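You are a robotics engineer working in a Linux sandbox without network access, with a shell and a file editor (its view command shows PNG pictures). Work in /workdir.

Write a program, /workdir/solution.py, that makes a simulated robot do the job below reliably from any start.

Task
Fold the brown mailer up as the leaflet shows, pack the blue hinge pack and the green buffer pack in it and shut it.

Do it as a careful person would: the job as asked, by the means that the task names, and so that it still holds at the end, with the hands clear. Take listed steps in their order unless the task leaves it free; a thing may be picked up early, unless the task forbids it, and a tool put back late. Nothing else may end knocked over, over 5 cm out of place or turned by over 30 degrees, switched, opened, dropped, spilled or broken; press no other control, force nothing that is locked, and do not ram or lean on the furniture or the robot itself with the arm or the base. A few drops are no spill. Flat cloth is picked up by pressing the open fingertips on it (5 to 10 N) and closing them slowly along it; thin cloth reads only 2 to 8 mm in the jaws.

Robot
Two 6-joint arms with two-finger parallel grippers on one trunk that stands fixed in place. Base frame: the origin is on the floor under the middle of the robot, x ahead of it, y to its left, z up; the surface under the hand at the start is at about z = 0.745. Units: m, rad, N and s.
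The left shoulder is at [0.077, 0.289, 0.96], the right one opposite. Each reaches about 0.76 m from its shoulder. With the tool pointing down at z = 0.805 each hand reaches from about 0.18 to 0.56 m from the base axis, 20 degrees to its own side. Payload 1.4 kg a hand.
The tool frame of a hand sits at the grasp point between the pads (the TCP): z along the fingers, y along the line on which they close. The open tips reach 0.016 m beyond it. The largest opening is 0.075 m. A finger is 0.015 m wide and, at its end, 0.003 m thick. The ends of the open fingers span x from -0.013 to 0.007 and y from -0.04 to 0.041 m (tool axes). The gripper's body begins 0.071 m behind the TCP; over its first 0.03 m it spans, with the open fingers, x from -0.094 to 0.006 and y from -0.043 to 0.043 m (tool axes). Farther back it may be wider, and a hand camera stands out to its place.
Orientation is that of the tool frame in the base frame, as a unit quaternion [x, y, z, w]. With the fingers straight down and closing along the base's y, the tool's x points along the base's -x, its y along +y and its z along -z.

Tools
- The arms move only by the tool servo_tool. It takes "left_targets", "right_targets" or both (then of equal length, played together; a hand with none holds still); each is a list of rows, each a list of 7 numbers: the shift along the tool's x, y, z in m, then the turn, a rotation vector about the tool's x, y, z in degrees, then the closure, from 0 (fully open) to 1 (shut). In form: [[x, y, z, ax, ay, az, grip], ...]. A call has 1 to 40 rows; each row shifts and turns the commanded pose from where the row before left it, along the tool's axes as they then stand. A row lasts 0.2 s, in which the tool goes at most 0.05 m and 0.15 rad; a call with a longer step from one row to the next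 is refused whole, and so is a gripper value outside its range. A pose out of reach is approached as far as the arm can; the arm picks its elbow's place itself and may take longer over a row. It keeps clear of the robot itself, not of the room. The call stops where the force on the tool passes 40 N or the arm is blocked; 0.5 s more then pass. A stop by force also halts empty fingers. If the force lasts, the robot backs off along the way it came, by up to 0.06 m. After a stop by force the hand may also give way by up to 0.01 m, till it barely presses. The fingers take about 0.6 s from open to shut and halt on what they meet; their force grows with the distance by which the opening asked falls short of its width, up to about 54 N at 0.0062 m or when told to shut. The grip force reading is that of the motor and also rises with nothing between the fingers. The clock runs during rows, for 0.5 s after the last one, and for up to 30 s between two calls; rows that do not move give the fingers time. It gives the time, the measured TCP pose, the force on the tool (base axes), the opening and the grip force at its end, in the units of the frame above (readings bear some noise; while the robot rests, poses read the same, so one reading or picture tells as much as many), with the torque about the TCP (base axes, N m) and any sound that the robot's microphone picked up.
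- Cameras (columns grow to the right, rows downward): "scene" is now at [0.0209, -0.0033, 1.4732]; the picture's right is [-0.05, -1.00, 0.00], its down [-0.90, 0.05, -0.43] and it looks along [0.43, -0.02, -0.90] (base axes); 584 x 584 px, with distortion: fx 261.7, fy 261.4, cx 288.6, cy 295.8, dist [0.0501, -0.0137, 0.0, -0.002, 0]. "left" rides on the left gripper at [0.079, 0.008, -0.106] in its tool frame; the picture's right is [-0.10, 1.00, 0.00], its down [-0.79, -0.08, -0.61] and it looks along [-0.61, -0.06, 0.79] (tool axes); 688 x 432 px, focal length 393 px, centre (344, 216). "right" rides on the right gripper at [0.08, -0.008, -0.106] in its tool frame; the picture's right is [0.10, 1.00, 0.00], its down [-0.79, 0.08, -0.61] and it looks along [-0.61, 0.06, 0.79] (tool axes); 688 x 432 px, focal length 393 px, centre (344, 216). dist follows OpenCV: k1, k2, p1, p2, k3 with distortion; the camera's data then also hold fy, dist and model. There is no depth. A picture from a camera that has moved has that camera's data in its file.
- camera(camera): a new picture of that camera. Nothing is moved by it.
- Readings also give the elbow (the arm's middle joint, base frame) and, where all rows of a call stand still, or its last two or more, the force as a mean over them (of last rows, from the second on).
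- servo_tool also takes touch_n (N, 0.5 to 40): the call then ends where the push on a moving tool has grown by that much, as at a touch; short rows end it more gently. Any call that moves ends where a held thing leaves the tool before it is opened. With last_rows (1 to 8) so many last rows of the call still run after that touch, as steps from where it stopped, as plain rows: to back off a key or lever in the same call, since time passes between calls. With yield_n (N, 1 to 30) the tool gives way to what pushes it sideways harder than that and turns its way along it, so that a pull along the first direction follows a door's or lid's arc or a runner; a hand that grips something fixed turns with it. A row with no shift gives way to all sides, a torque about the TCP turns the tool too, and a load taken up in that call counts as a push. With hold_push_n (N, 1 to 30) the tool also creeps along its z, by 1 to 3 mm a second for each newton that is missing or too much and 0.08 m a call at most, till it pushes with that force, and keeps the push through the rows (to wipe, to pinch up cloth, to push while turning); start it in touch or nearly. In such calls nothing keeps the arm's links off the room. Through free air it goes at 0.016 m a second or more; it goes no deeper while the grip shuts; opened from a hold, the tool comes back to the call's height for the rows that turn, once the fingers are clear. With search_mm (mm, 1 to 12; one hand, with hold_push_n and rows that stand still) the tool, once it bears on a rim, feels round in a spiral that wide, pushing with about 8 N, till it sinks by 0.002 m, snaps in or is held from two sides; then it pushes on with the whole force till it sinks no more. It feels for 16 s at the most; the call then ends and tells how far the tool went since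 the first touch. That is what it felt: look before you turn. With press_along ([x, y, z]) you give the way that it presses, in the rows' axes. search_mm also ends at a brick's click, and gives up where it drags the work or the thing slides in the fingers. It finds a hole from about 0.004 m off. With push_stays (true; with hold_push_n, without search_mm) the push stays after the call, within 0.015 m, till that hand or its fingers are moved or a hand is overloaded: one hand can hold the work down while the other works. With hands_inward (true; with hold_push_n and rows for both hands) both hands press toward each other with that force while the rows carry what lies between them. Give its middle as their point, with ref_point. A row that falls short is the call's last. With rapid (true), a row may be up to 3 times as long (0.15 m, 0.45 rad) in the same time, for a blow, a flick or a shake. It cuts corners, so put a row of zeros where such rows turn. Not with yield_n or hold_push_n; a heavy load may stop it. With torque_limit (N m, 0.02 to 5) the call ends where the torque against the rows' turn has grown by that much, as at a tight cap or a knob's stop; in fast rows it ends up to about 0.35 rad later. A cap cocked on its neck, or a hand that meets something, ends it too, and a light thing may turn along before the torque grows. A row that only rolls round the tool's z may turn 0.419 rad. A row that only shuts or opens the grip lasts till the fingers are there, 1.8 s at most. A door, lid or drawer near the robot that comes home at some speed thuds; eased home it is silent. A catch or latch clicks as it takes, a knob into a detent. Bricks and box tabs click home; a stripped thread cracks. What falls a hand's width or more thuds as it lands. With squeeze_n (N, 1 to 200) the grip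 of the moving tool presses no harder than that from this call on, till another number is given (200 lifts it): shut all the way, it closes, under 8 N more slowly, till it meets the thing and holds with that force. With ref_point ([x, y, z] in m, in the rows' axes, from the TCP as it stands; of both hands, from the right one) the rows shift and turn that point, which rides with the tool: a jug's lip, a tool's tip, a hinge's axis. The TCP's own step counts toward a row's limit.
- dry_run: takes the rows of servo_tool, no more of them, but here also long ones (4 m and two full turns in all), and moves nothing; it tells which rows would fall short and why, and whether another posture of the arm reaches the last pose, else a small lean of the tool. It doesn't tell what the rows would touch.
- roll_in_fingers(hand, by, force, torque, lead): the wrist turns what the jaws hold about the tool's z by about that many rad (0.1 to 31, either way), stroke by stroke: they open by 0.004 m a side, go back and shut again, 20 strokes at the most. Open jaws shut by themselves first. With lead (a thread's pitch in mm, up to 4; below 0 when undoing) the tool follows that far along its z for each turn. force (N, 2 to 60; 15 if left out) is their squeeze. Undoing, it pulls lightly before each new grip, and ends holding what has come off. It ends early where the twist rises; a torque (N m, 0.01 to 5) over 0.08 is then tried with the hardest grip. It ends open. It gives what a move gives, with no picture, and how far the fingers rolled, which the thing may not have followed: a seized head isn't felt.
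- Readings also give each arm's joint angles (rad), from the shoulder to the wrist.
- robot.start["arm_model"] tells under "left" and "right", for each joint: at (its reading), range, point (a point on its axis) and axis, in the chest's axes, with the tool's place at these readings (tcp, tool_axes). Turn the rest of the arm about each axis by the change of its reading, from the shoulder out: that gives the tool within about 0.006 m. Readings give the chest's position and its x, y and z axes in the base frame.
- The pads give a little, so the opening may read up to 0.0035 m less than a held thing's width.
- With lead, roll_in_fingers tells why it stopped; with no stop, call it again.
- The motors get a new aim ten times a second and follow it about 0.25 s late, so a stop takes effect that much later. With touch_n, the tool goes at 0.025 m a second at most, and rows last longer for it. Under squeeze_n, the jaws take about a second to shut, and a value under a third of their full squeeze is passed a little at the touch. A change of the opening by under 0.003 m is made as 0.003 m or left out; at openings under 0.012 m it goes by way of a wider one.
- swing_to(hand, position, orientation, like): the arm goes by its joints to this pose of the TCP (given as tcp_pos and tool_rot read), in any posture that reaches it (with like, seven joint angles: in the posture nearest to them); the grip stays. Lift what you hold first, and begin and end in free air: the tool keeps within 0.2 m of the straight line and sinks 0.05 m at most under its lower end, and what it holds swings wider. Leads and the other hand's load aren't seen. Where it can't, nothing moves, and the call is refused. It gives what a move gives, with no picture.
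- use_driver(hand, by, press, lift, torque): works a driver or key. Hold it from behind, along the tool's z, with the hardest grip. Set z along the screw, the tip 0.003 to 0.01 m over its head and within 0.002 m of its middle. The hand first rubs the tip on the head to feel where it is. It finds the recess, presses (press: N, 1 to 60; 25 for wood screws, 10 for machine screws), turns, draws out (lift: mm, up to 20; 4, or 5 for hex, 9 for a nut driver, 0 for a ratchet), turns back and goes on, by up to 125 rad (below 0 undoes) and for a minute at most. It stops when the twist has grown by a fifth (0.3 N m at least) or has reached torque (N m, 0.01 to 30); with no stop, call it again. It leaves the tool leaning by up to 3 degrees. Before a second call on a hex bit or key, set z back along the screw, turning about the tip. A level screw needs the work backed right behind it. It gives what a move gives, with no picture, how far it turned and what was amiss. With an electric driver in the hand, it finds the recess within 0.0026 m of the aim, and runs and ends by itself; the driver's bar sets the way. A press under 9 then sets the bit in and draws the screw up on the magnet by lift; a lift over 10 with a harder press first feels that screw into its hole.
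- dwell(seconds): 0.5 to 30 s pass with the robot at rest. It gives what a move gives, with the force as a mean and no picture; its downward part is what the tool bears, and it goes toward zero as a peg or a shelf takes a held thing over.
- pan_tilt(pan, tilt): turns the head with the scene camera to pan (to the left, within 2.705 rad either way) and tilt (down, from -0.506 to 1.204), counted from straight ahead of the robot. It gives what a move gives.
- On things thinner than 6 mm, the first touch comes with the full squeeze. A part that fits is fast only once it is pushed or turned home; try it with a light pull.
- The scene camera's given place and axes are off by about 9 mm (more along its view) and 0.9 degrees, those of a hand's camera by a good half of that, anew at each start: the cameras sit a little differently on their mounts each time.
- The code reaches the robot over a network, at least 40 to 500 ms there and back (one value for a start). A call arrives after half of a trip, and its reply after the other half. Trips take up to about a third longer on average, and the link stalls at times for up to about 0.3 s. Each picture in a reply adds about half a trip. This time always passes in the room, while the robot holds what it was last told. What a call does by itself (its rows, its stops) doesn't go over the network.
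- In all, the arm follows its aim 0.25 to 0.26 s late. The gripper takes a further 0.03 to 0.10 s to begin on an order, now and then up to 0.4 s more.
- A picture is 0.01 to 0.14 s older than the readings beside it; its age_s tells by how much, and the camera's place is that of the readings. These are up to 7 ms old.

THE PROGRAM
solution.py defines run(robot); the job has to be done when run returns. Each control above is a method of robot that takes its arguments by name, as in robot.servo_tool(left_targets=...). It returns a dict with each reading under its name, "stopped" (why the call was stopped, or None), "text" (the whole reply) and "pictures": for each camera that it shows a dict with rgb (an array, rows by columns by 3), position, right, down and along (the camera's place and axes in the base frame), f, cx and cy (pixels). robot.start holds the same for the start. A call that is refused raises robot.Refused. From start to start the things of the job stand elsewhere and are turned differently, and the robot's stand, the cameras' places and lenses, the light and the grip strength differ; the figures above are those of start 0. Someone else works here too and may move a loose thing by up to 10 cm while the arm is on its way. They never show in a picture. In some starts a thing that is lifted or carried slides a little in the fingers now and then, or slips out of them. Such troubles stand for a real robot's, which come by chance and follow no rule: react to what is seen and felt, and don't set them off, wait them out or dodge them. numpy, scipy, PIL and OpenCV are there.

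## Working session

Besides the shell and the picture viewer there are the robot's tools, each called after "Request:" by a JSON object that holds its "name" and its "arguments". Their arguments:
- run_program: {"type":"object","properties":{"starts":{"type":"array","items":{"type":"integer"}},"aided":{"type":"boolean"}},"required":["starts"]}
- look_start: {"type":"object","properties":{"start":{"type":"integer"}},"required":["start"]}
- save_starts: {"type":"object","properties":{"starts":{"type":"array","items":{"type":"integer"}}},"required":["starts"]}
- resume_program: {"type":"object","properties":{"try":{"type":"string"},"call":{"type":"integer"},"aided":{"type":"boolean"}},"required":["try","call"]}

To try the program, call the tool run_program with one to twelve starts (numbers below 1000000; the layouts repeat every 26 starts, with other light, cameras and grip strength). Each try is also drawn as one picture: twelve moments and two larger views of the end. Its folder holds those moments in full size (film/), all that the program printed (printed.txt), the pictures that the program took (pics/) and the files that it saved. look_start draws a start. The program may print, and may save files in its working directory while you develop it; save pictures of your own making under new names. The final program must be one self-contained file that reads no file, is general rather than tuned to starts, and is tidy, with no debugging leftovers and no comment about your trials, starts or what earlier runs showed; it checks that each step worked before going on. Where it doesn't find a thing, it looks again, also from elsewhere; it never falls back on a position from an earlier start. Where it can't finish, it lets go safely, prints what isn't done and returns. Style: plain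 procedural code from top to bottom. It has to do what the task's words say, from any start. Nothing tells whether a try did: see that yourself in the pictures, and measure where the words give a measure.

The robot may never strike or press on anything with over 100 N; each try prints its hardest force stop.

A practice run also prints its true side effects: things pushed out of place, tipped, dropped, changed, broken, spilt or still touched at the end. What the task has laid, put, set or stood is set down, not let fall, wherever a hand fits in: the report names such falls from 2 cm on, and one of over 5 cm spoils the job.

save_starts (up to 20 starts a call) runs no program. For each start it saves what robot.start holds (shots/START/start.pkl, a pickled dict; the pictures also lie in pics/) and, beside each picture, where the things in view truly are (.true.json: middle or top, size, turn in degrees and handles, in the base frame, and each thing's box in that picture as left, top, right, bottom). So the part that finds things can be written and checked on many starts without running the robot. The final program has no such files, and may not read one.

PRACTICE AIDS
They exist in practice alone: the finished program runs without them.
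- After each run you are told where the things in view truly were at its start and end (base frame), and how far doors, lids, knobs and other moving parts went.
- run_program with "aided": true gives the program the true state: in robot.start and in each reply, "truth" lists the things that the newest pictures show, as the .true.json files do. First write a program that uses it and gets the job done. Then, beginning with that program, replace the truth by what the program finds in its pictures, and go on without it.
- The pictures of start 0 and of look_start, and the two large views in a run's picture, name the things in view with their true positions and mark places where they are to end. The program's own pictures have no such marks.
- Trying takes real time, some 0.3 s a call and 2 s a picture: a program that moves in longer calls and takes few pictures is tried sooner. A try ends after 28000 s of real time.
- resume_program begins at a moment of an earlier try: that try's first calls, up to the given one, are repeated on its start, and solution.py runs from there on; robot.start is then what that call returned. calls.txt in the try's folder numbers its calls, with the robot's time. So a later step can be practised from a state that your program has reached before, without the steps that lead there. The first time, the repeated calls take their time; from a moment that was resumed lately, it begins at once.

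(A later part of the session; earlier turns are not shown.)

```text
truly, parts that move: brown mailer left inner wall turns from 90 (shut) to 0 (open) degrees: 0 at the start, -0.3 to 109.8 on the way, 89.8 at the end; brown mailer left front ear turns from 90 (shut) to 0 (open) degrees: -0 at the start, -3.6 to 151.7 on the way, 89.6 at the end; brown mailer left wall top turns from 90 (shut) to 0 (open) degrees: 0 at the start, -0.2 to 94.9 on the way, 89.6 at the end; brown mailer right inner wall turns from 90 (shut) to 0 (open) degrees: 0 at the start, 0 to 109.5 on the way, 91.5 at the end; brown mailer left outer wall turns from 90 (shut) to 0 (open) degrees: 0 at the start, 0 to 90.4 on the way, 89.6 at the end; brown mailer right wall top turns from 90 (shut) to 0 (open) degrees: 0 at the start, -0.2 to 90.7 on the way, 87.9 at the end; brown mailer right front ear turns from 90 (shut) to 0 (open) degrees: -0 at the start, -3.6 to 120.6 on the way, 89.6 at the end; brown mailer left back ear turns from 90 (shut) to 0 (open) degrees: 0 at the start, -1.1 to 155.3 on the way, 89.6 at the end
8, 0.8],
        [0.9, 0.8, 0.8],
        [0.9, 0.9, 0.8],
        ...,
        [1.2, 1.2, 1.1],
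        [1.1, 1.1, 1. ],
        [1. , 1.1, 1. ]],

       [[0.9, 0.8, 0.8],
        [0.9, 0.9, 0.8],
        [0.9, 0.9, 0.8],
        ...,
        [1.1, 1.2, 1.1],
        [1.1, 1.1, 1. ],
        [1. , 1.1, 1. ]],

       [[0.9, 0.8, 0.8],
        [0.9, 0.8, 0.8],
        [0.9, 0.8, 0.8],
        ...,
        [1.1, 1.2, 1.1],
        [1. , 1.1, 1. ],
        [1. , 1.1, 1. ]],

       ...,

       [[0.6, 0.6, 0.6],
        [0.6, 0.6, 0.6],
        [0.6, 0.6, 0.6],
        ...,
        [0.8, 0.8, 0.7],
        [0.8, 0.7, 0.7],
        [0.8, 0.7, 0.7]],

       [[0.6, 0.6, 0.6],
        [0.6, 0.6, 0.6],
        [0.6, 0.6, 0.6],
        ...,
        [0.8, 0.8, 0.7],
        [0.8, 0.8, 0.7],
        [0.8, 0.8, 0.7]],

       [[0.6, 0.6, 0.6],
        [0.6, 0.6, 0.6],
        [0.6, 0.6, 0.6],
        ...,
        [0.8, 0.8, 0.7],
        [0.8, 0.8, 0.7],
        [0.8, 0.8, 0.7]]], shape=(584, 584, 3), dtype=float32), light=array([[0.8, 0.8, 0.8, ..., 1.1, 1.1, 1. ],
       [0.8, 0.8, 0.8, ..., 1.1, 1.1, 1. ],
       [0.8, 0.8, 0.8, ..., 1.1, 1. , 1. ],
       ...,
       [0.6, 0.6, 0.6, ..., 0.7, 0.7, 0.7],
       [0.6, 0.6, 0.6, ..., 0.8, 0.8, 0.8],
       [0.6, 0.6, 0.6, ..., 0.8, 0.8, 0.8]], shape=(584, 584), dtype=float32), warm=array([[0.1, 0.1, 0.1, ..., 0.1, 0.1, 0.1],
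       [0.1, 0.1, 0.1, ..., 0.1, 0.1, 0.1],
       [0.1, 0.1, 0.1, ..., 0.1, 0.1, 0.1],
       ...,
       [0. , 0. , 0.1, ..., 0.1, 0.1, 0.1],
       [0. , 0. , 0.1, ..., 0.1, 0.1, 0.1],
       [0. , 0. , 0.1, ..., 0.1, 0.1, 0.1]], shape=(584, 584), dtype=float32), position=array([  56.4,   35.5, 1479.1]), axes=array([[ 0.3, -0.7,  0.6],
       [-1. , -0.2,  0.2],
       [ 0. , -0.6, -0.8]]), lens=array([[232.7,   0. , 288.6],
       [  0. , 232.4, 295.8],
       [  0. ,   0. ,   1. ]]), distortion=array([ 0.1, -0. ,  0. , -0. ,  0. ]), clutter=array([[False, False, False, ..., False, False, False],
       [False, False, False, ..., False, False, False],
       [False, False, False, ..., False, False, False],
       ...,
       [False, False, False, ...,  True,  True,  True],
       [False, False, False, ...,  True,  True,  True],
       [False, False, False, ...,  True,  True,  True]], shape=(584, 584))): centring the tray, packing the blue hinge pack, packing the green buffer pack, folding the tuck flap, folding in the left wing, folding in the right wing, tipping the lid, shutting the lid

start 102: the program ran to its end; ended at 773 s after 310 calls; force stops 0; side effects: none; picture: runs/081_start102/film.png
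truly, at the start (base frame, m): brown mailer middle [0.375, 0.125, 0.746], turned -90.0 degrees; blue hinge pack middle [0.383, 0.48, 0.755], turned -74.0 degrees; brown mailer inside top [0.379, 0.125, 0.748], turned -90.0 degrees; green buffer pack middle [0.447, -0.239, 0.754], turned -84.0 degrees; brown mailer left inner wall middle [0.375, 0.342, 0.746], turned to 0.0 degrees (shut 90.0, open 0.0); brown mailer left wall top middle [0.375, 0.305, 0.746], turned to 0.0 degrees (shut 90.0, open 0.0); brown mailer left outer wall middle [0.375, 0.267, 0.746], turned to 0.0 degrees (shut 90.0, open 0.0); brown mailer left front ear middle [0.276, 0.26, 0.746], turned to -0.0 degrees (shut 90.0, open 0.0); brown mailer left back ear middle [0.474, 0.26, 0.746], turned to 0.0 degrees (shut 90.0, open 0.0); brown mailer front wall middle [0.275, 0.125, 0.746], turned to 0.0 degrees (shut 90.0, open 0.0); brown mailer left lid wing middle [0.576, 0.248, 0.746], turned to 0.0 degrees (shut 90.0, open 0.0); brown mailer back wall middle [0.476, 0.125, 0.746], turned to -0.0 degrees (shut 90.0, open 0.0); brown mailer lid middle [0.574, 0.125, 0.746], turned to 0.0 degrees (shut 90.0, open 0.0); brown mailer right inner wall middle [0.375, -0.092, 0.746], turned to 0.0 degrees (shut 90.0, open 0.0); brown mailer right wall top middle [0.375, -0.055, 0.746], turned to 0.0 degrees (shut 90.0, open 0.0); brown mailer right front ear middle [0.276, -0.01, 0.746], turned to -0.0 degrees (shut 90.0, open 0.0)
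truly, at the end (base frame, m): brown mailer middle [0.405, -0.019, 0.746], turned -93.0 degrees; blue hinge pack middle [0.383, 0.48, 0.755], turned -74.0 degrees; brown mailer inside top [0.409, -0.019, 0.748], turned -93.0 degrees; green buffer pack middle [0.446, -0.238, 0.754], turned -85.0 degrees; brown mailer right lid wing middle [0.467, -0.146, 0.881], turned to -1.4 degrees (shut 90.0, open 0.0); brown mailer right wall top middle [0.398, -0.124, 0.815], turned to 89.1 degrees (shut 90.0, open 0.0); brown mailer left lid wing middle [0.48, 0.099, 0.881], turned to 0.0 degrees (shut 90.0, open 0.0); brown mailer left wall top middle [0.411, 0.086, 0.814], turned to 90.8 degrees (shut 90.0, open 0.0); brown mailer left front ear middle [0.374, 0.088, 0.78], turned to 89.6 degrees (shut 90.0, open 0.0); brown mailer right outer wall middle [0.398, -0.127, 0.781], turned to 89.6 degrees (shut 90.0, open 0.0); brown mailer right inner wall middle [0.399, -0.12, 0.781], turned to 90.3 degrees (shut 90.0, open 0.0); brown mailer left outer wall middle [0.411, 0.089, 0.781], turned to 89.6 degrees (shut 90.0, open 0.0); brown mailer left inner wall middle [0.41, 0.082, 0.781], turned to 88.6 degrees (shut 90.0, open 0.0); brown mailer right back ear middle [0.435, -0.126, 0.78], turned to 89.6 degrees (shut 90.0, open 0.0); brown mailer left back ear middle [0.447, 0.084, 0.78], turned to 89.6 degrees (shut 90.0, open 0.0); brown mailer front wall middle [0.338, -0.015, 0.78], turned to 89.2 degrees (shut 90.0, open 0.0)
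truly, parts that move: brown mailer left inner wall turns from 90 (shut) to 0 (open) degrees: 0 at the start, 0 to 107.5 on the way, 88.6 at the end; brown mailer left wall top turns from 90 (shut) to 0 (open) degrees: 0 at the start, 0 to 97.1 on the way, 90.8 at the end; brown mailer left outer wall turns from 90 (shut) to 0 (open) degrees: 0 at the start, 0 to 90.4 on the way, 89.6 at the end; brown mailer left front ear turns from 90 (shut) to 0 (open) degrees: -0 at the start, -5.6 to 151.6 on the way, 89.6 at the end; brown mailer left back ear turns from 90 (shut) to 0 (open) degrees: 0 at the start, -0.9 to 157.1 on the way, 89.6 at the end; brown mailer front wall turns from 90 (shut) to 0 (open) degrees: 0 at the start, 0 to 138.5 on the way, 89.2 at the end; brown mailer left lid wing turns from 90 (shut) to 0 (open) degrees: 0 at the start, 0 to 0 on the way, 0 at the end; brown mailer back wall turns from 90 (shut) to 0 (open) degrees: -0 at the start, -0 to 142 on the way, 89.2 at the end
1, 1.1],
        [1.1, 1.1, 1.1],
        [1.2, 1.2, 1.1],
        ...,
        [1.2, 1.1, 1. ],
        [1.2, 1.1, 1. ],
        [1.2, 1.1, 1. ]],

       [[1.2, 1.1, 1.1],
        [1.2, 1.1, 1.1],
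        [1.2, 1.1, 1.1],
        ...,
        [1.2, 1.1, 1. ],
        [1.2, 1.1, 1. ],
        [1.2, 1.1, 1. ]],

       [[1.2, 1.1, 1.1],
        [1.2, 1.1, 1.1],
        [1.2, 1.1, 1.1],
        ...,
        [1.2, 1.1, 1. ],
        [1.2, 1.1, 1. ],
        [1.2, 1.1, 1. ]],

       ...,

       [[0.6, 0.6, 0.5],
        [0.6, 0.6, 0.5],
        [0.6, 0.6, 0.5],
        ...,
        [0.9, 0.8, 0.7],
        [0.9, 0.8, 0.7],
        [0.9, 0.8, 0.7]],

       [[0.6, 0.6, 0.5],
        [0.6, 0.6, 0.5],
        [0.6, 0.6, 0.5],
        ...,
        [0.9, 0.8, 0.7],
        [0.9, 0.8, 0.7],
        [0.9, 0.8, 0.7]],

       [[0.6, 0.6, 0.5],
        [0.6, 0.6, 0.5],
        [0.6, 0.6, 0.5],
        ...,
        [0.9, 0.8, 0.7],
        [0.9, 0.8, 0.7],
        [0.9, 0.8, 0.7]]], shape=(584, 584, 3), dtype=float32), light=array([[1.1, 1.1, 1.1, ..., 1.1, 1.1, 1.1],
       [1.1, 1.1, 1.1, ..., 1.1, 1.1, 1.1],
       [1.1, 1.1, 1.1, ..., 1.1, 1.1, 1.1],
       ...,
       [0.6, 0.6, 0.6, ..., 0.8, 0.8, 0.8],
       [0.6, 0.6, 0.6, ..., 0.8, 0.8, 0.8],
       [0.6, 0.6, 0.6, ..., 0.8, 0.8, 0.8]], shape=(584, 584), dtype=float32), warm=array([[0.1, 0.1, 0.1, ..., 0.2, 0.2, 0.2],
       [0.1, 0.1, 0.1, ..., 0.2, 0.2, 0.2],
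       [0.1, 0.1, 0.1, ..., 0.2, 0.2, 0.2],
       ...,
       [0.1, 0.1, 0.1, ..., 0.1, 0.1, 0.1],
       [0.1, 0.1, 0.1, ..., 0.1, 0.1, 0.1],
       [0.1, 0.1, 0.1, ..., 0.1, 0.1, 0.1]], shape=(584, 584), dtype=float32), position=array([  33.6,   18.3, 1492. ]), axes=array([[ 0.2, -0.8,  0.6],
       [-1. , -0.2,  0.1],
       [ 0. , -0.6, -0.8]]), lens=array([[249. ,   0. , 288.6],
       [  0. , 248.7, 295.8],
       [  0. ,   0. ,   1. ]]), distortion=array([ 0.1, -0. ,  0. , -0. ,  0. ]), clutter=array([[False, False, False, ..., False, False, False],
       [False, False, False, ..., False, False, False],
       [False, False, False, ..., False, False, False],
       ...,
       [False, False, False, ..., False, False, False],
       [False, False, False, ..., False, False, False],
       [False, False, False, ..., False, False, False]], shape=(584, 584))): centring the tray, packing the blue hinge pack, packing the green buffer pack, folding the tuck flap, folding in the left wing, folding in the right wing, tipping the lid, shutting the lid

start 86: the program ran to its end; ended at 796 s after 284 calls; force stops 0; side effects: none; picture: runs/081_start86/film.png
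truly, at the start (base frame, m): brown mailer middle [0.375, -0.025, 0.746], turned -90.0 degrees; blue hinge pack middle [0.415, 0.324, 0.755], turned 0.0 degrees; brown mailer inside top [0.379, -0.025, 0.748], turned -90.0 degrees; green buffer pack middle [0.36, -0.349, 0.754], turned -101.0 degrees; brown mailer left wall top middle [0.375, 0.155, 0.746], turned to 0.0 degrees (shut 90.0, open 0.0); brown mailer left inner wall middle [0.375, 0.192, 0.746], turned to 0.0 degrees (shut 90.0, open 0.0); brown mailer right wall top middle [0.375, -0.205, 0.746], turned to 0.0 degrees (shut 90.0, open 0.0); brown mailer right outer wall middle [0.375, -0.167, 0.746], turned to 0.0 degrees (shut 90.0, open 0.0); brown mailer right inner wall middle [0.375, -0.242, 0.746], turned to 0.0 degrees (shut 90.0, open 0.0); brown mailer left outer wall middle [0.375, 0.117, 0.746], turned to 0.0 degrees (shut 90.0, open 0.0); brown mailer right front ear middle [0.276, -0.16, 0.746], turned to -0.0 degrees (shut 90.0, open 0.0); brown mailer left front ear middle [0.276, 0.11, 0.746], turned to -0.0 degrees (shut 90.0, open 0.0); brown mailer left back ear middle [0.474, 0.11, 0.746], turned to 0.0 degrees (shut 90.0, open 0.0); brown mailer right back ear middle [0.474, -0.16, 0.746], turned to 0.0 degrees (shut 90.0, open 0.0); brown mailer front wall middle [0.275, -0.025, 0.746], turned to 0.0 degrees (shut 90.0, open 0.0); brown mailer back wall middle [0.476, -0.025, 0.746], turned to -0.0 degrees (shut 90.0, open 0.0)
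truly, at the end (base frame, m): brown mailer middle [0.407, 0.014, 0.746], turned -88.0 degrees; blue hinge pack middle [0.414, 0.324, 0.755], turned -1.0 degrees; brown mailer inside top [0.411, 0.014, 0.748], turned -88.0 degrees; green buffer pack middle [0.369, -0.298, 0.754], turned -97.0 degrees; brown mailer left lid wing middle [0.472, 0.138, 0.881], turned to -0.1 degrees (shut 90.0, open 0.0); brown mailer left wall top middle [0.405, 0.119, 0.815], turned to 86.4 degrees (shut 90.0, open 0.0); brown mailer right lid wing middle [0.479, -0.107, 0.881], turned to 0.0 degrees (shut 90.0, open 0.0); brown mailer right wall top middle [0.41, -0.091, 0.815], turned to 89.9 degrees (shut 90.0, open 0.0); brown mailer left outer wall middle [0.404, 0.122, 0.781], turned to 89.6 degrees (shut 90.0, open 0.0); brown mailer right outer wall middle [0.411, -0.095, 0.781], turned to 89.6 degrees (shut 90.0, open 0.0); brown mailer left inner wall middle [0.405, 0.115, 0.781], turned to 93.0 degrees (shut 90.0, open 0.0); brown mailer right inner wall middle [0.41, -0.088, 0.781], turned to 89.5 degrees (shut 90.0, open 0.0); brown mailer left back ear middle [0.441, 0.12, 0.78], turned to 89.6 degrees (shut 90.0, open 0.0); brown mailer right back ear middle [0.447, -0.09, 0.78], turned to 89.6 degrees (shut 90.0, open 0.0); brown mailer front wall middle [0.341, 0.012, 0.78], turned to 89.3 degrees (shut 90.0, open 0.0); brown mailer tuck flap middle [0.477, 0.016, 0.975], turned to -0.0 degrees (shut 90.0, open 0.0)
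truly, parts that move: brown mailer left wall top turns from 90 (shut) to 0 (open) degrees: 0 at the start, -0.3 to 89.6 on the way, 86.4 at the end; brown mailer left inner wall turns from 90 (shut) to 0 (open) degrees: 0 at the start, 0 to 110.2 on the way, 93 at the end; brown mailer right wall top turns from 90 (shut) to 0 (open) degrees: 0 at the start, 0 to 96.5 on the way, 89.9 at the end; brown mailer right outer wall turns from 90 (shut) to 0 (open) degrees: 0 at the start, 0 to 90.4 on the way, 89.6 at the end; brown mailer right inner wall turns from 90 (shut) to 0 (open) degrees: 0 at the start, 0 to 108.5 on the way, 89.5 at the end; brown mailer left outer wall turns from 90 (shut) to 0 (open) degrees: 0 at the start, -0.1 to 94.5 on the way, 89.6 at the end; brown mailer right front ear turns from 90 (shut) to 0 (open) degrees: -0 at the start, -3.5 to 155 on the way, 89.6 at the end; brown mailer left front ear turns from 90 (shut) to 0 (open) degrees: -0 at the start, -3.5 to 127.2 on the way, 89.6 at the end
4, 1.3],
        [1.5, 1.5, 1.5],
        [1.7, 1.7, 1.7],
        ...,
        [1.1, 1.1, 1. ],
        [1.1, 1.1, 1. ],
        [1.1, 1.1, 1. ]],

       [[1.3, 1.3, 1.2],
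        [1.4, 1.4, 1.3],
        [1.6, 1.6, 1.6],
        ...,
        [1.1, 1.1, 1. ],
        [1.1, 1.1, 1. ],
        [1.1, 1.1, 1. ]],

       [[1.3, 1.3, 1.2],
        [1.3, 1.3, 1.2],
        [1.4, 1.4, 1.3],
        ...,
        [1.1, 1.1, 1. ],
        [1.1, 1.1, 1. ],
        [1.1, 1.1, 1. ]],

       ...,

       [[0.6, 0.6, 0.5],
        [0.6, 0.6, 0.6],
        [0.6, 0.6, 0.6],
        ...,
        [0.8, 0.8, 0.8],
        [0.8, 0.8, 0.8],
        [0.9, 0.9, 0.8]],

       [[0.6, 0.6, 0.6],
        [0.6, 0.6, 0.6],
        [0.6, 0.6, 0.6],
        ...,
        [0.8, 0.8, 0.8],
        [0.8, 0.8, 0.8],
        [0.8, 0.9, 0.8]],

       [[0.6, 0.6, 0.6],
        [0.6, 0.6, 0.6],
        [0.6, 0.6, 0.6],
        ...,
        [0.8, 0.8, 0.8],
        [0.8, 0.8, 0.8],
        [0.8, 0.8, 0.8]]], shape=(584, 584, 3), dtype=float32), light=array([[1.4, 1.5, 1.7, ..., 1. , 1. , 1. ],
       [1.3, 1.4, 1.6, ..., 1. , 1. , 1. ],
       [1.3, 1.3, 1.3, ..., 1. , 1. , 1. ],
       ...,
       [0.6, 0.6, 0.6, ..., 0.8, 0.8, 0.8],
       [0.6, 0.6, 0.6, ..., 0.8, 0.8, 0.8],
       [0.6, 0.6, 0.6, ..., 0.8, 0.8, 0.8]], shape=(584, 584), dtype=float32), warm=array([[0.1, 0.1, 0. , ..., 0.1, 0.1, 0.1],
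       [0.1, 0.1, 0.1, ..., 0.1, 0.1, 0.1],
       [0.1, 0.1, 0.1, ..., 0.1, 0.1, 0.1],
       ...,
       [0.1, 0.1, 0.1, ..., 0.1, 0.1, 0.1],
       [0.1, 0.1, 0. , ..., 0.1, 0.1, 0.1],
       [0.1, 0.1, 0. , ..., 0.1, 0.1, 0.1]], shape=(584, 584), dtype=float32), position=array([  47.7,   -0.2, 1474.1]), axes=array([[ 0. , -0.8,  0.6],
       [-1. , -0. ,  0. ],
       [ 0. , -0.6, -0.8]]), lens=array([[237.7,   0. , 288.6],
       [  0. , 237.5, 295.8],
       [  0. ,   0. ,   1. ]]), distortion=array([ 0.1, -0. ,  0. , -0. ,  0. ]), clutter=array([[False, False, False, ..., False, False, False],
       [False, False, False, ..., False, False, False],
       [False, False, False, ..., False, False, False],
       ...,
       [False, False, False, ..., False, False, False],
       [False, False, False, ..., False, False, False],
       [False, False, False, ..., False, False, False]], shape=(584, 584))): centring the tray, packing the blue hinge pack, packing the green buffer pack, folding the tuck flap, folding in the left wing, folding in the right wing, tipping the lid, shutting the lid

start 88: the program ran to its end; ended at 733 s after 286 calls; force stops 0; side effects: none; picture: runs/081_start88/film.png
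truly, at the start (base frame, m): brown mailer middle [0.375, -0.025, 0.746], turned -90.0 degrees; blue hinge pack middle [0.356, 0.336, 0.755], turned -169.0 degrees; brown mailer inside top [0.379, -0.025, 0.748], turned -90.0 degrees; green buffer pack middle [0.397, -0.375, 0.754], turned -105.0 degrees; brown mailer left front ear middle [0.276, 0.11, 0.746], turned to -0.0 degrees (shut 90.0, open 0.0); brown mailer left outer wall middle [0.375, 0.117, 0.746], turned to 0.0 degrees (shut 90.0, open 0.0); brown mailer left wall top middle [0.375, 0.155, 0.746], turned to 0.0 degrees (shut 90.0, open 0.0); brown mailer left inner wall middle [0.375, 0.192, 0.746], turned to 0.0 degrees (shut 90.0, open 0.0); brown mailer front wall middle [0.275, -0.025, 0.746], turned to 0.0 degrees (shut 90.0, open 0.0); brown mailer left back ear middle [0.474, 0.11, 0.746], turned to 0.0 degrees (shut 90.0, open 0.0); brown mailer back wall middle [0.476, -0.025, 0.746], turned to -0.0 degrees (shut 90.0, open 0.0); brown mailer right inner wall middle [0.375, -0.242, 0.746], turned to 0.0 degrees (shut 90.0, open 0.0); brown mailer left lid wing middle [0.576, 0.098, 0.746], turned to 0.0 degrees (shut 90.0, open 0.0); brown mailer right front ear middle [0.276, -0.16, 0.746], turned to -0.0 degrees (shut 90.0, open 0.0); brown mailer right wall top middle [0.375, -0.205, 0.746], turned to 0.0 degrees (shut 90.0, open 0.0); brown mailer right outer wall middle [0.375, -0.167, 0.746], turned to 0.0 degrees (shut 90.0, open 0.0)
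truly, at the end (base frame, m): brown mailer middle [0.413, 0.018, 0.746], turned -88.0 degrees; blue hinge pack middle [0.356, 0.336, 0.755], turned -169.0 degrees; brown mailer inside top [0.417, 0.018, 0.748], turned -88.0 degrees; green buffer pack middle [0.396, -0.334, 0.754], turned -105.0 degrees; brown mailer left lid wing middle [0.479, 0.143, 0.881], turned to -1.4 degrees (shut 90.0, open 0.0); brown mailer left wall top middle [0.41, 0.123, 0.815], turned to 86.1 degrees (shut 90.0, open 0.0); brown mailer right lid wing middle [0.486, -0.102, 0.881], turned to 0.0 degrees (shut 90.0, open 0.0); brown mailer right wall top middle [0.416, -0.087, 0.814], turned to 90.6 degrees (shut 90.0, open 0.0); brown mailer left front ear middle [0.373, 0.122, 0.78], turned to 89.6 degrees (shut 90.0, open 0.0); brown mailer left outer wall middle [0.41, 0.127, 0.781], turned to 89.6 degrees (shut 90.0, open 0.0); brown mailer right outer wall middle [0.416, -0.09, 0.781], turned to 89.6 degrees (shut 90.0, open 0.0); brown mailer left inner wall middle [0.41, 0.12, 0.781], turned to 93.2 degrees (shut 90.0, open 0.0); brown mailer right inner wall middle [0.416, -0.083, 0.781], turned to 88.8 degrees (shut 90.0, open 0.0); brown mailer left back ear middle [0.447, 0.125, 0.78], turned to 89.6 degrees (shut 90.0, open 0.0); brown mailer right back ear middle [0.453, -0.086, 0.78], turned to 89.6 degrees (shut 90.0, open 0.0); brown mailer front wall middle [0.346, 0.016, 0.78], turned to 89.3 degrees (shut 90.0, open 0.0)
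truly, parts that move: brown mailer left front ear turns from 90 (shut) to 0 (open) degrees: -0 at the start, -4.4 to 123.5 on the way, 89.6 at the end; brown mailer left outer wall turns from 90 (shut) to 0 (open) degrees: 0 at the start, 0 to 94.2 on the way, 89.6 at the end; brown mailer left wall top turns from 90 (shut) to 0 (open) degrees: 0 at the start, -0.3 to 89 on the way, 86.1 at the end; brown mailer left inner wall turns from 90 (shut) to 0 (open) degrees: 0 at the start, 0 to 113 on the way, 93.2 at the end; brown mailer front wall turns from 90 (shut) to 0 (open) degrees: 0 at the start, 0 to 137.7 on the way, 89.3 at the end; brown mailer left back ear turns from 90 (shut) to 0 (open) degrees: 0 at the start, -13.6 to 127.4 on the way, 89.6 at the end; brown mailer back wall turns from 90 (shut) to 0 (open) degrees: -0 at the start, -0 to 142 on the way, 89.3 at the end; brown mailer right inner wall turns from 90 (shut) to 0 (open) degrees: 0 at the start, 0 to 108 on the way, 88.8 at the end
 , 0.9],
        [1.1, 1. , 0.9],
        [1.1, 1. , 0.8],
        ...,
        [1.5, 1.5, 1.4],
        [1.5, 1.5, 1.4],
        [1.5, 1.5, 1.4]],

       [[1. , 1. , 0.9],
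        [1. , 1. , 0.8],
        [1. , 1. , 0.8],
        ...,
        [1.5, 1.5, 1.4],
        [1.5, 1.5, 1.4],
        [1.5, 1.5, 1.4]],

       [[1. , 1. , 0.8],
        [1. , 1. , 0.8],
        [1. , 1. , 0.8],
        ...,
        [1.5, 1.5, 1.4],
        [1.5, 1.5, 1.4],
        [1.5, 1.5, 1.4]],

       ...,

       [[0.7, 0.6, 0.6],
        [0.7, 0.6, 0.6],
        [0.7, 0.6, 0.6],
        ...,
        [0.9, 0.8, 0.8],
        [0.9, 0.9, 0.8],
        [0.9, 0.8, 0.8]],

       [[0.7, 0.6, 0.6],
        [0.7, 0.6, 0.6],
        [0.7, 0.6, 0.6],
        ...,
        [0.9, 0.8, 0.8],
        [0.9, 0.9, 0.8],
        [0.9, 0.8, 0.8]],

       [[0.7, 0.6, 0.6],
        [0.7, 0.6, 0.6],
        [0.7, 0.6, 0.6],
        ...,
        [0.9, 0.8, 0.8],
        [0.9, 0.9, 0.8],
        [0.9, 0.8, 0.8]]], shape=(584, 584, 3), dtype=float32), light=array([[1. , 1. , 1. , ..., 1.5, 1.5, 1.5],
       [1. , 1. , 0.9, ..., 1.5, 1.5, 1.5],
       [0.9, 0.9, 0.9, ..., 1.5, 1.5, 1.5],
       ...,
       [0.6, 0.6, 0.6, ..., 0.8, 0.8, 0.8],
       [0.6, 0.6, 0.6, ..., 0.8, 0.8, 0.8],
       [0.6, 0.6, 0.6, ..., 0.8, 0.8, 0.8]], shape=(584, 584), dtype=float32), warm=array([[0.2, 0.2, 0.2, ..., 0.1, 0.1, 0.1],
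       [0.2, 0.2, 0.2, ..., 0.1, 0.1, 0.1],
       [0.2, 0.2, 0.2, ..., 0.1, 0.1, 0.1],
       ...,
       [0.1, 0.1, 0.1, ..., 0.1, 0.1, 0.1],
       [0.1, 0.1, 0.1, ..., 0.1, 0.1, 0.1],
       [0.1, 0.1, 0.1, ..., 0.1, 0.1, 0.1]], shape=(584, 584), dtype=float32), position=array([  14.6,   -0.3, 1462.6]), axes=array([[-0.1, -0.9,  0.4],
       [-1. ,  0.1, -0. ],
       [ 0. , -0.4, -0.9]]), lens=array([[293.1,   0. , 288.6],
       [  0. , 292.7, 295.8],
       [  0. ,   0. ,   1. ]]), distortion=array([ 0.1, -0. ,  0. , -0. ,  0. ]), clutter=array([[ True,  True,  True, ..., False, False, False],
       [ True,  True,  True, ..., False, False, False],
       [ True,  True,  True, ..., False, False, False],
       ...,
       [False, False, False, ..., False, False, False],
       [False, False, False, ..., False, False, False],
       [False, False, False, ..., False, False, False]], shape=(584, 584))): centring the tray, packing the blue hinge pack, packing the green buffer pack, folding the tuck flap, folding in the left wing, folding in the right wing, tipping the lid, shutting the lid

start 89: the program ran to its end; ended at 754 s after 291 calls; force stops 0; side effects: none; picture: runs/081_start89/film.png
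truly, at the start (base frame, m): brown mailer middle [0.375, 0.025, 0.746], turned -90.0 degrees; blue hinge pack middle [0.356, 0.391, 0.755], turned -23.0 degrees; brown mailer inside top [0.379, 0.025, 0.748], turned -90.0 degrees; green buffer pack middle [0.392, -0.323, 0.754], turned -87.0 degrees; brown mailer left front ear middle [0.276, 0.16, 0.746], turned to -0.0 degrees (shut 90.0, open 0.0); brown mailer right front ear middle [0.276, -0.11, 0.746], turned to -0.0 degrees (shut 90.0, open 0.0); brown mailer left outer wall middle [0.375, 0.167, 0.746], turned to 0.0 degrees (shut 90.0, open 0.0); brown mailer left wall top middle [0.375, 0.205, 0.746], turned to 0.0 degrees (shut 90.0, open 0.0); brown mailer left inner wall middle [0.375, 0.242, 0.746], turned to 0.0 degrees (shut 90.0, open 0.0); brown mailer right outer wall middle [0.375, -0.117, 0.746], turned to 0.0 degrees (shut 90.0, open 0.0); brown mailer right wall top middle [0.375, -0.155, 0.746], turned to 0.0 degrees (shut 90.0, open 0.0); brown mailer front wall middle [0.275, 0.025, 0.746], turned to 0.0 degrees (shut 90.0, open 0.0); brown mailer right inner wall middle [0.375, -0.192, 0.746], turned to 0.0 degrees (shut 90.0, open 0.0); brown mailer left back ear middle [0.474, 0.16, 0.746], turned to 0.0 degrees (shut 90.0, open 0.0); brown mailer right back ear middle [0.474, -0.11, 0.746], turned to 0.0 degrees (shut 90.0, open 0.0); brown mailer back wall middle [0.476, 0.025, 0.746], turned to -0.0 degrees (shut 90.0, open 0.0)
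truly, at the end (base frame, m): brown mailer middle [0.422, 0.005, 0.746], turned -89.0 degrees; blue hinge pack middle [0.356, 0.391, 0.755], turned -22.0 degrees; brown mailer inside top [0.426, 0.005, 0.748], turned -89.0 degrees; green buffer pack middle [0.392, -0.323, 0.754], turned -87.0 degrees; brown mailer left lid wing middle [0.487, 0.129, 0.881], turned to 0.0 degrees (shut 90.0, open 0.0); brown mailer right lid wing middle [0.493, -0.116, 0.881], turned to 0.0 degrees (shut 90.0, open 0.0); brown mailer left wall top middle [0.42, 0.11, 0.814], turned to 90.4 degrees (shut 90.0, open 0.0); brown mailer right wall top middle [0.424, -0.1, 0.815], turned to 88.3 degrees (shut 90.0, open 0.0); brown mailer right front ear middle [0.388, -0.101, 0.78], turned to 89.6 degrees (shut 90.0, open 0.0); brown mailer left front ear middle [0.383, 0.109, 0.78], turned to 89.6 degrees (shut 90.0, open 0.0); brown mailer left outer wall middle [0.42, 0.113, 0.781], turned to 89.6 degrees (shut 90.0, open 0.0); brown mailer right outer wall middle [0.425, -0.104, 0.781], turned to 89.6 degrees (shut 90.0, open 0.0); brown mailer right inner wall middle [0.424, -0.096, 0.781], turned to 91.1 degrees (shut 90.0, open 0.0); brown mailer left inner wall middle [0.42, 0.106, 0.781], turned to 89.0 degrees (shut 90.0, open 0.0); brown mailer left back ear middle [0.457, 0.111, 0.78], turned to 89.6 degrees (shut 90.0, open 0.0); brown mailer right back ear middle [0.461, -0.099, 0.78], turned to 89.6 degrees (shut 90.0, open 0.0)
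truly, parts that move: brown mailer left front ear turns from 90 (shut) to 0 (open) degrees: -0 at the start, -3.3 to 153.9 on the way, 89.6 at the end; brown mailer right front ear turns from 90 (shut) to 0 (open) degrees: -0 at the start, -3.3 to 122.5 on the way, 89.6 at the end; brown mailer left outer wall turns from 90 (shut) to 0 (open) degrees: 0 at the start, -0.1 to 90.4 on the way, 89.6 at the end; brown mailer left wall top turns from 90 (shut) to 0 (open) degrees: 0 at the start, 0 to 94.4 on the way, 90.4 at the end; brown mailer left inner wall turns from 90 (shut) to 0 (open) degrees: 0 at the start, 0 to 111.1 on the way, 89 at the end; brown mailer right outer wall turns from 90 (shut) to 0 (open) degrees: 0 at the start, -0.1 to 94.8 on the way, 89.6 at the end; brown mailer right wall top turns from 90 (shut) to 0 (open) degrees: 0 at the start, -0.2 to 90.7 on the way, 88.3 at the end; brown mailer front wall turns from 90 (shut) to 0 (open) degrees: 0 at the start, 0 to 137 on the way, 89.3 at the end
8, 0.7],
        [0.9, 0.8, 0.7],
        [0.9, 0.8, 0.7],
        ...,
        [1.5, 1.5, 1.5],
        [1.5, 1.5, 1.5],
        [1.5, 1.5, 1.5]],

       [[0.9, 0.9, 0.8],
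        [0.9, 0.9, 0.8],
        [0.9, 0.9, 0.8],
        ...,
        [1.5, 1.5, 1.5],
        [1.5, 1.5, 1.5],
        [1.5, 1.5, 1.5]],

       [[1. , 0.9, 0.8],
        [1. , 0.9, 0.8],
        [1. , 0.9, 0.8],
        ...,
        [1.5, 1.5, 1.5],
        [1.5, 1.5, 1.5],
        [1.5, 1.5, 1.5]],

       ...,

       [[0.6, 0.6, 0.6],
        [0.6, 0.6, 0.6],
        [0.6, 0.6, 0.6],
        ...,
        [0.8, 0.9, 0.8],
        [0.8, 0.9, 0.8],
        [0.8, 0.8, 0.8]],

       [[0.6, 0.6, 0.6],
        [0.6, 0.6, 0.6],
        [0.6, 0.6, 0.6],
        ...,
        [0.9, 0.9, 0.8],
        [0.8, 0.9, 0.8],
        [0.8, 0.9, 0.8]],

       [[0.6, 0.6, 0.5],
        [0.6, 0.6, 0.6],
        [0.6, 0.6, 0.6],
        ...,
        [0.8, 0.9, 0.8],
        [0.8, 0.9, 0.8],
        [0.8, 0.9, 0.8]]], shape=(584, 584, 3), dtype=float32), light=array([[0.8, 0.8, 0.8, ..., 1.5, 1.5, 1.5],
       [0.9, 0.9, 0.9, ..., 1.5, 1.5, 1.5],
       [0.9, 0.9, 0.9, ..., 1.5, 1.5, 1.5],
       ...,
       [0.6, 0.6, 0.6, ..., 0.8, 0.8, 0.8],
       [0.6, 0.6, 0.6, ..., 0.8, 0.8, 0.8],
       [0.6, 0.6, 0.6, ..., 0.8, 0.8, 0.8]], shape=(584, 584), dtype=float32), warm=array([[0.2, 0.2, 0.2, ..., 0. , 0. , 0. ],
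       [0.1, 0.1, 0.1, ..., 0. , 0. , 0. ],
       [0.1, 0.1, 0.1, ..., 0. , 0. , 0. ],
       ...,
       [0.1, 0.1, 0. , ..., 0. , 0. , 0. ],
       [0.1, 0.1, 0. , ..., 0. , 0. , 0. ],
       [0.1, 0.1, 0. , ..., 0. , 0. , 0. ]], shape=(584, 584), dtype=float32), position=array([  23.4,   12.9, 1454.1]), axes=array([[ 0.1, -0.9,  0.4],
       [-1. , -0.1,  0. ],
       [-0. , -0.4, -0.9]]), lens=array([[283. ,   0. , 288.6],
       [  0. , 282.7, 295.8],
       [  0. ,   0. ,   1. ]]), distortion=array([ 0.1, -0. ,  0. , -0. ,  0. ]), clutter=array([[ True,  True,  True, ..., False, False, False],
       [ True,  True,  True, ..., False, False, False],
       [ True,  True,  True, ..., False, False, False],
       ...,
       [False, False, False, ..., False, False, False],
       [False, False, False, ..., False, False, False],
       [False, False, False, ..., False, False, False]], shape=(584, 584))): centring the tray, packing the blue hinge pack, packing the green buffer pack, folding the tuck flap, folding in the left wing, folding in the right wing, tipping the lid, shutting the lid

start 93: the program ran to its end; ended at 913 s after 307 calls; force stops 0; side effects: none; picture: runs/081_start93/film.png
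truly, at the start (base frame, m): brown mailer middle [0.375, -0.025, 0.746], turned -90.0 degrees; blue hinge pack middle [0.433, 0.336, 0.755], turned 71.0 degrees; brown mailer inside top [0.379, -0.025, 0.748], turned -90.0 degrees; green buffer pack middle [0.415, -0.382, 0.754], turned -94.0 degrees; brown mailer left front ear middle [0.276, 0.11, 0.746], turned to -0.0 degrees (shut 90.0, open 0.0); brown mailer left outer wall middle [0.375, 0.117, 0.746], turned to 0.0 degrees (shut 90.0, open 0.0); brown mailer left wall top middle [0.375, 0.155, 0.746], turned to 0.0 degrees (shut 90.0, open 0.0); brown mailer left inner wall middle [0.375, 0.192, 0.746], turned to 0.0 degrees (shut 90.0, open 0.0); brown mailer front wall middle [0.275, -0.025, 0.746], turned to 0.0 degrees (shut 90.0, open 0.0); brown mailer left back ear middle [0.474, 0.11, 0.746], turned to 0.0 degrees (shut 90.0, open 0.0); brown mailer right front ear middle [0.276, -0.16, 0.746], turned to -0.0 degrees (shut 90.0, open 0.0); brown mailer back wall middle [0.476, -0.025, 0.746], turned to -0.0 degrees (shut 90.0, open 0.0); brown mailer right outer wall middle [0.375, -0.167, 0.746], turned to 0.0 degrees (shut 90.0, open 0.0); brown mailer right wall top middle [0.375, -0.205, 0.746], turned to 0.0 degrees (shut 90.0, open 0.0); brown mailer right inner wall middle [0.375, -0.242, 0.746], turned to 0.0 degrees (shut 90.0, open 0.0); brown mailer left lid wing middle [0.576, 0.098, 0.746], turned to 0.0 degrees (shut 90.0, open 0.0)
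truly, at the end (base frame, m): brown mailer middle [0.419, -0.002, 0.746], turned -91.0 degrees; blue hinge pack middle [0.433, 0.336, 0.755], turned 71.0 degrees; brown mailer inside top [0.423, -0.002, 0.748], turned -91.0 degrees; green buffer pack middle [0.415, -0.382, 0.754], turned -94.0 degrees; brown mailer left wall top middle [0.42, 0.103, 0.815], turned to 87.6 degrees (shut 90.0, open 0.0); brown mailer left lid wing middle [0.489, 0.12, 0.881], turned to 0.0 degrees (shut 90.0, open 0.0); brown mailer right lid wing middle [0.485, -0.125, 0.881], turned to 0.0 degrees (shut 90.0, open 0.0); brown mailer right wall top middle [0.417, -0.107, 0.815], turned to 90.3 degrees (shut 90.0, open 0.0); brown mailer left front ear middle [0.383, 0.104, 0.78], turned to 89.6 degrees (shut 90.0, open 0.0); brown mailer left outer wall middle [0.42, 0.107, 0.781], turned to 89.6 degrees (shut 90.0, open 0.0); brown mailer right outer wall middle [0.417, -0.11, 0.781], turned to 89.6 degrees (shut 90.0, open 0.0); brown mailer left inner wall middle [0.42, 0.1, 0.781], turned to 91.8 degrees (shut 90.0, open 0.0); brown mailer right inner wall middle [0.417, -0.103, 0.781], turned to 89.1 degrees (shut 90.0, open 0.0); brown mailer left back ear middle [0.457, 0.103, 0.78], turned to 89.6 degrees (shut 90.0, open 0.0); brown mailer right back ear middle [0.454, -0.108, 0.78], turned to 89.6 degrees (shut 90.0, open 0.0); brown mailer front wall middle [0.352, -0.001, 0.78], turned to 89.3 degrees (shut 90.0, open 0.0)
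truly, parts that move: brown mailer left front ear turns from 90 (shut) to 0 (open) degrees: -0 at the start, -2.9 to 126.2 on the way, 89.6 at the end; brown mailer left outer wall turns from 90 (shut) to 0 (open) degrees: 0 at the start, -0.1 to 94.5 on the way, 89.6 at the end; brown mailer left wall top turns from 90 (shut) to 0 (open) degrees: 0 at the start, -0.2 to 90 on the way, 87.6 at the end; brown mailer left inner wall turns from 90 (shut) to 0 (open) degrees: 0 at the start, 0 to 110.3 on the way, 91.8 at the end; brown mailer front wall turns from 90 (shut) to 0 (open) degrees: 0 at the start, 0 to 136.7 on the way, 89.3 at the end; brown mailer left back ear turns from 90 (shut) to 0 (open) degrees: 0 at the start, -14 to 128.9 on the way, 89.6 at the end; brown mailer right front ear turns from 90 (shut) to 0 (open) degrees: -0 at the start, -2.9 to 154 on the way, 89.6 at the end; brown mailer back wall turns from 90 (shut) to 0 (open) degrees: -0 at the start, -0 to 142.3 on the way, 89.3 at the end
8, 0.7],
        [0.8, 0.8, 0.7],
        [0.8, 0.8, 0.7],
        ...,
        [1.3, 1.1, 0.8],
        [1.3, 1.1, 0.8],
        [1.3, 1.1, 0.8]],

       [[0.9, 0.8, 0.8],
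        [0.8, 0.8, 0.7],
        [0.8, 0.8, 0.7],
        ...,
        [1.3, 1.1, 0.8],
        [1.3, 1.1, 0.8],
        [1.3, 1.1, 0.8]],

       [[0.9, 0.9, 0.8],
        [0.9, 0.8, 0.8],
        [0.8, 0.8, 0.7],
        ...,
        [1.3, 1.1, 0.8],
        [1.3, 1.1, 0.8],
        [1.3, 1.1, 0.9]],

       ...,

       [[0.6, 0.6, 0.5],
        [0.6, 0.6, 0.5],
        [0.7, 0.6, 0.5],
        ...,
        [0.9, 0.8, 0.8],
        [0.9, 0.8, 0.8],
        [0.9, 0.8, 0.8]],

       [[0.6, 0.6, 0.5],
        [0.7, 0.6, 0.5],
        [0.7, 0.6, 0.5],
        ...,
        [0.9, 0.8, 0.8],
        [0.9, 0.8, 0.8],
        [0.9, 0.8, 0.8]],

       [[0.7, 0.6, 0.5],
        [0.7, 0.6, 0.5],
        [0.7, 0.6, 0.5],
        ...,
        [0.9, 0.8, 0.8],
        [0.9, 0.8, 0.8],
        [0.9, 0.8, 0.8]]], shape=(584, 584, 3), dtype=float32), light=array([[0.8, 0.8, 0.8, ..., 1.1, 1.1, 1.1],
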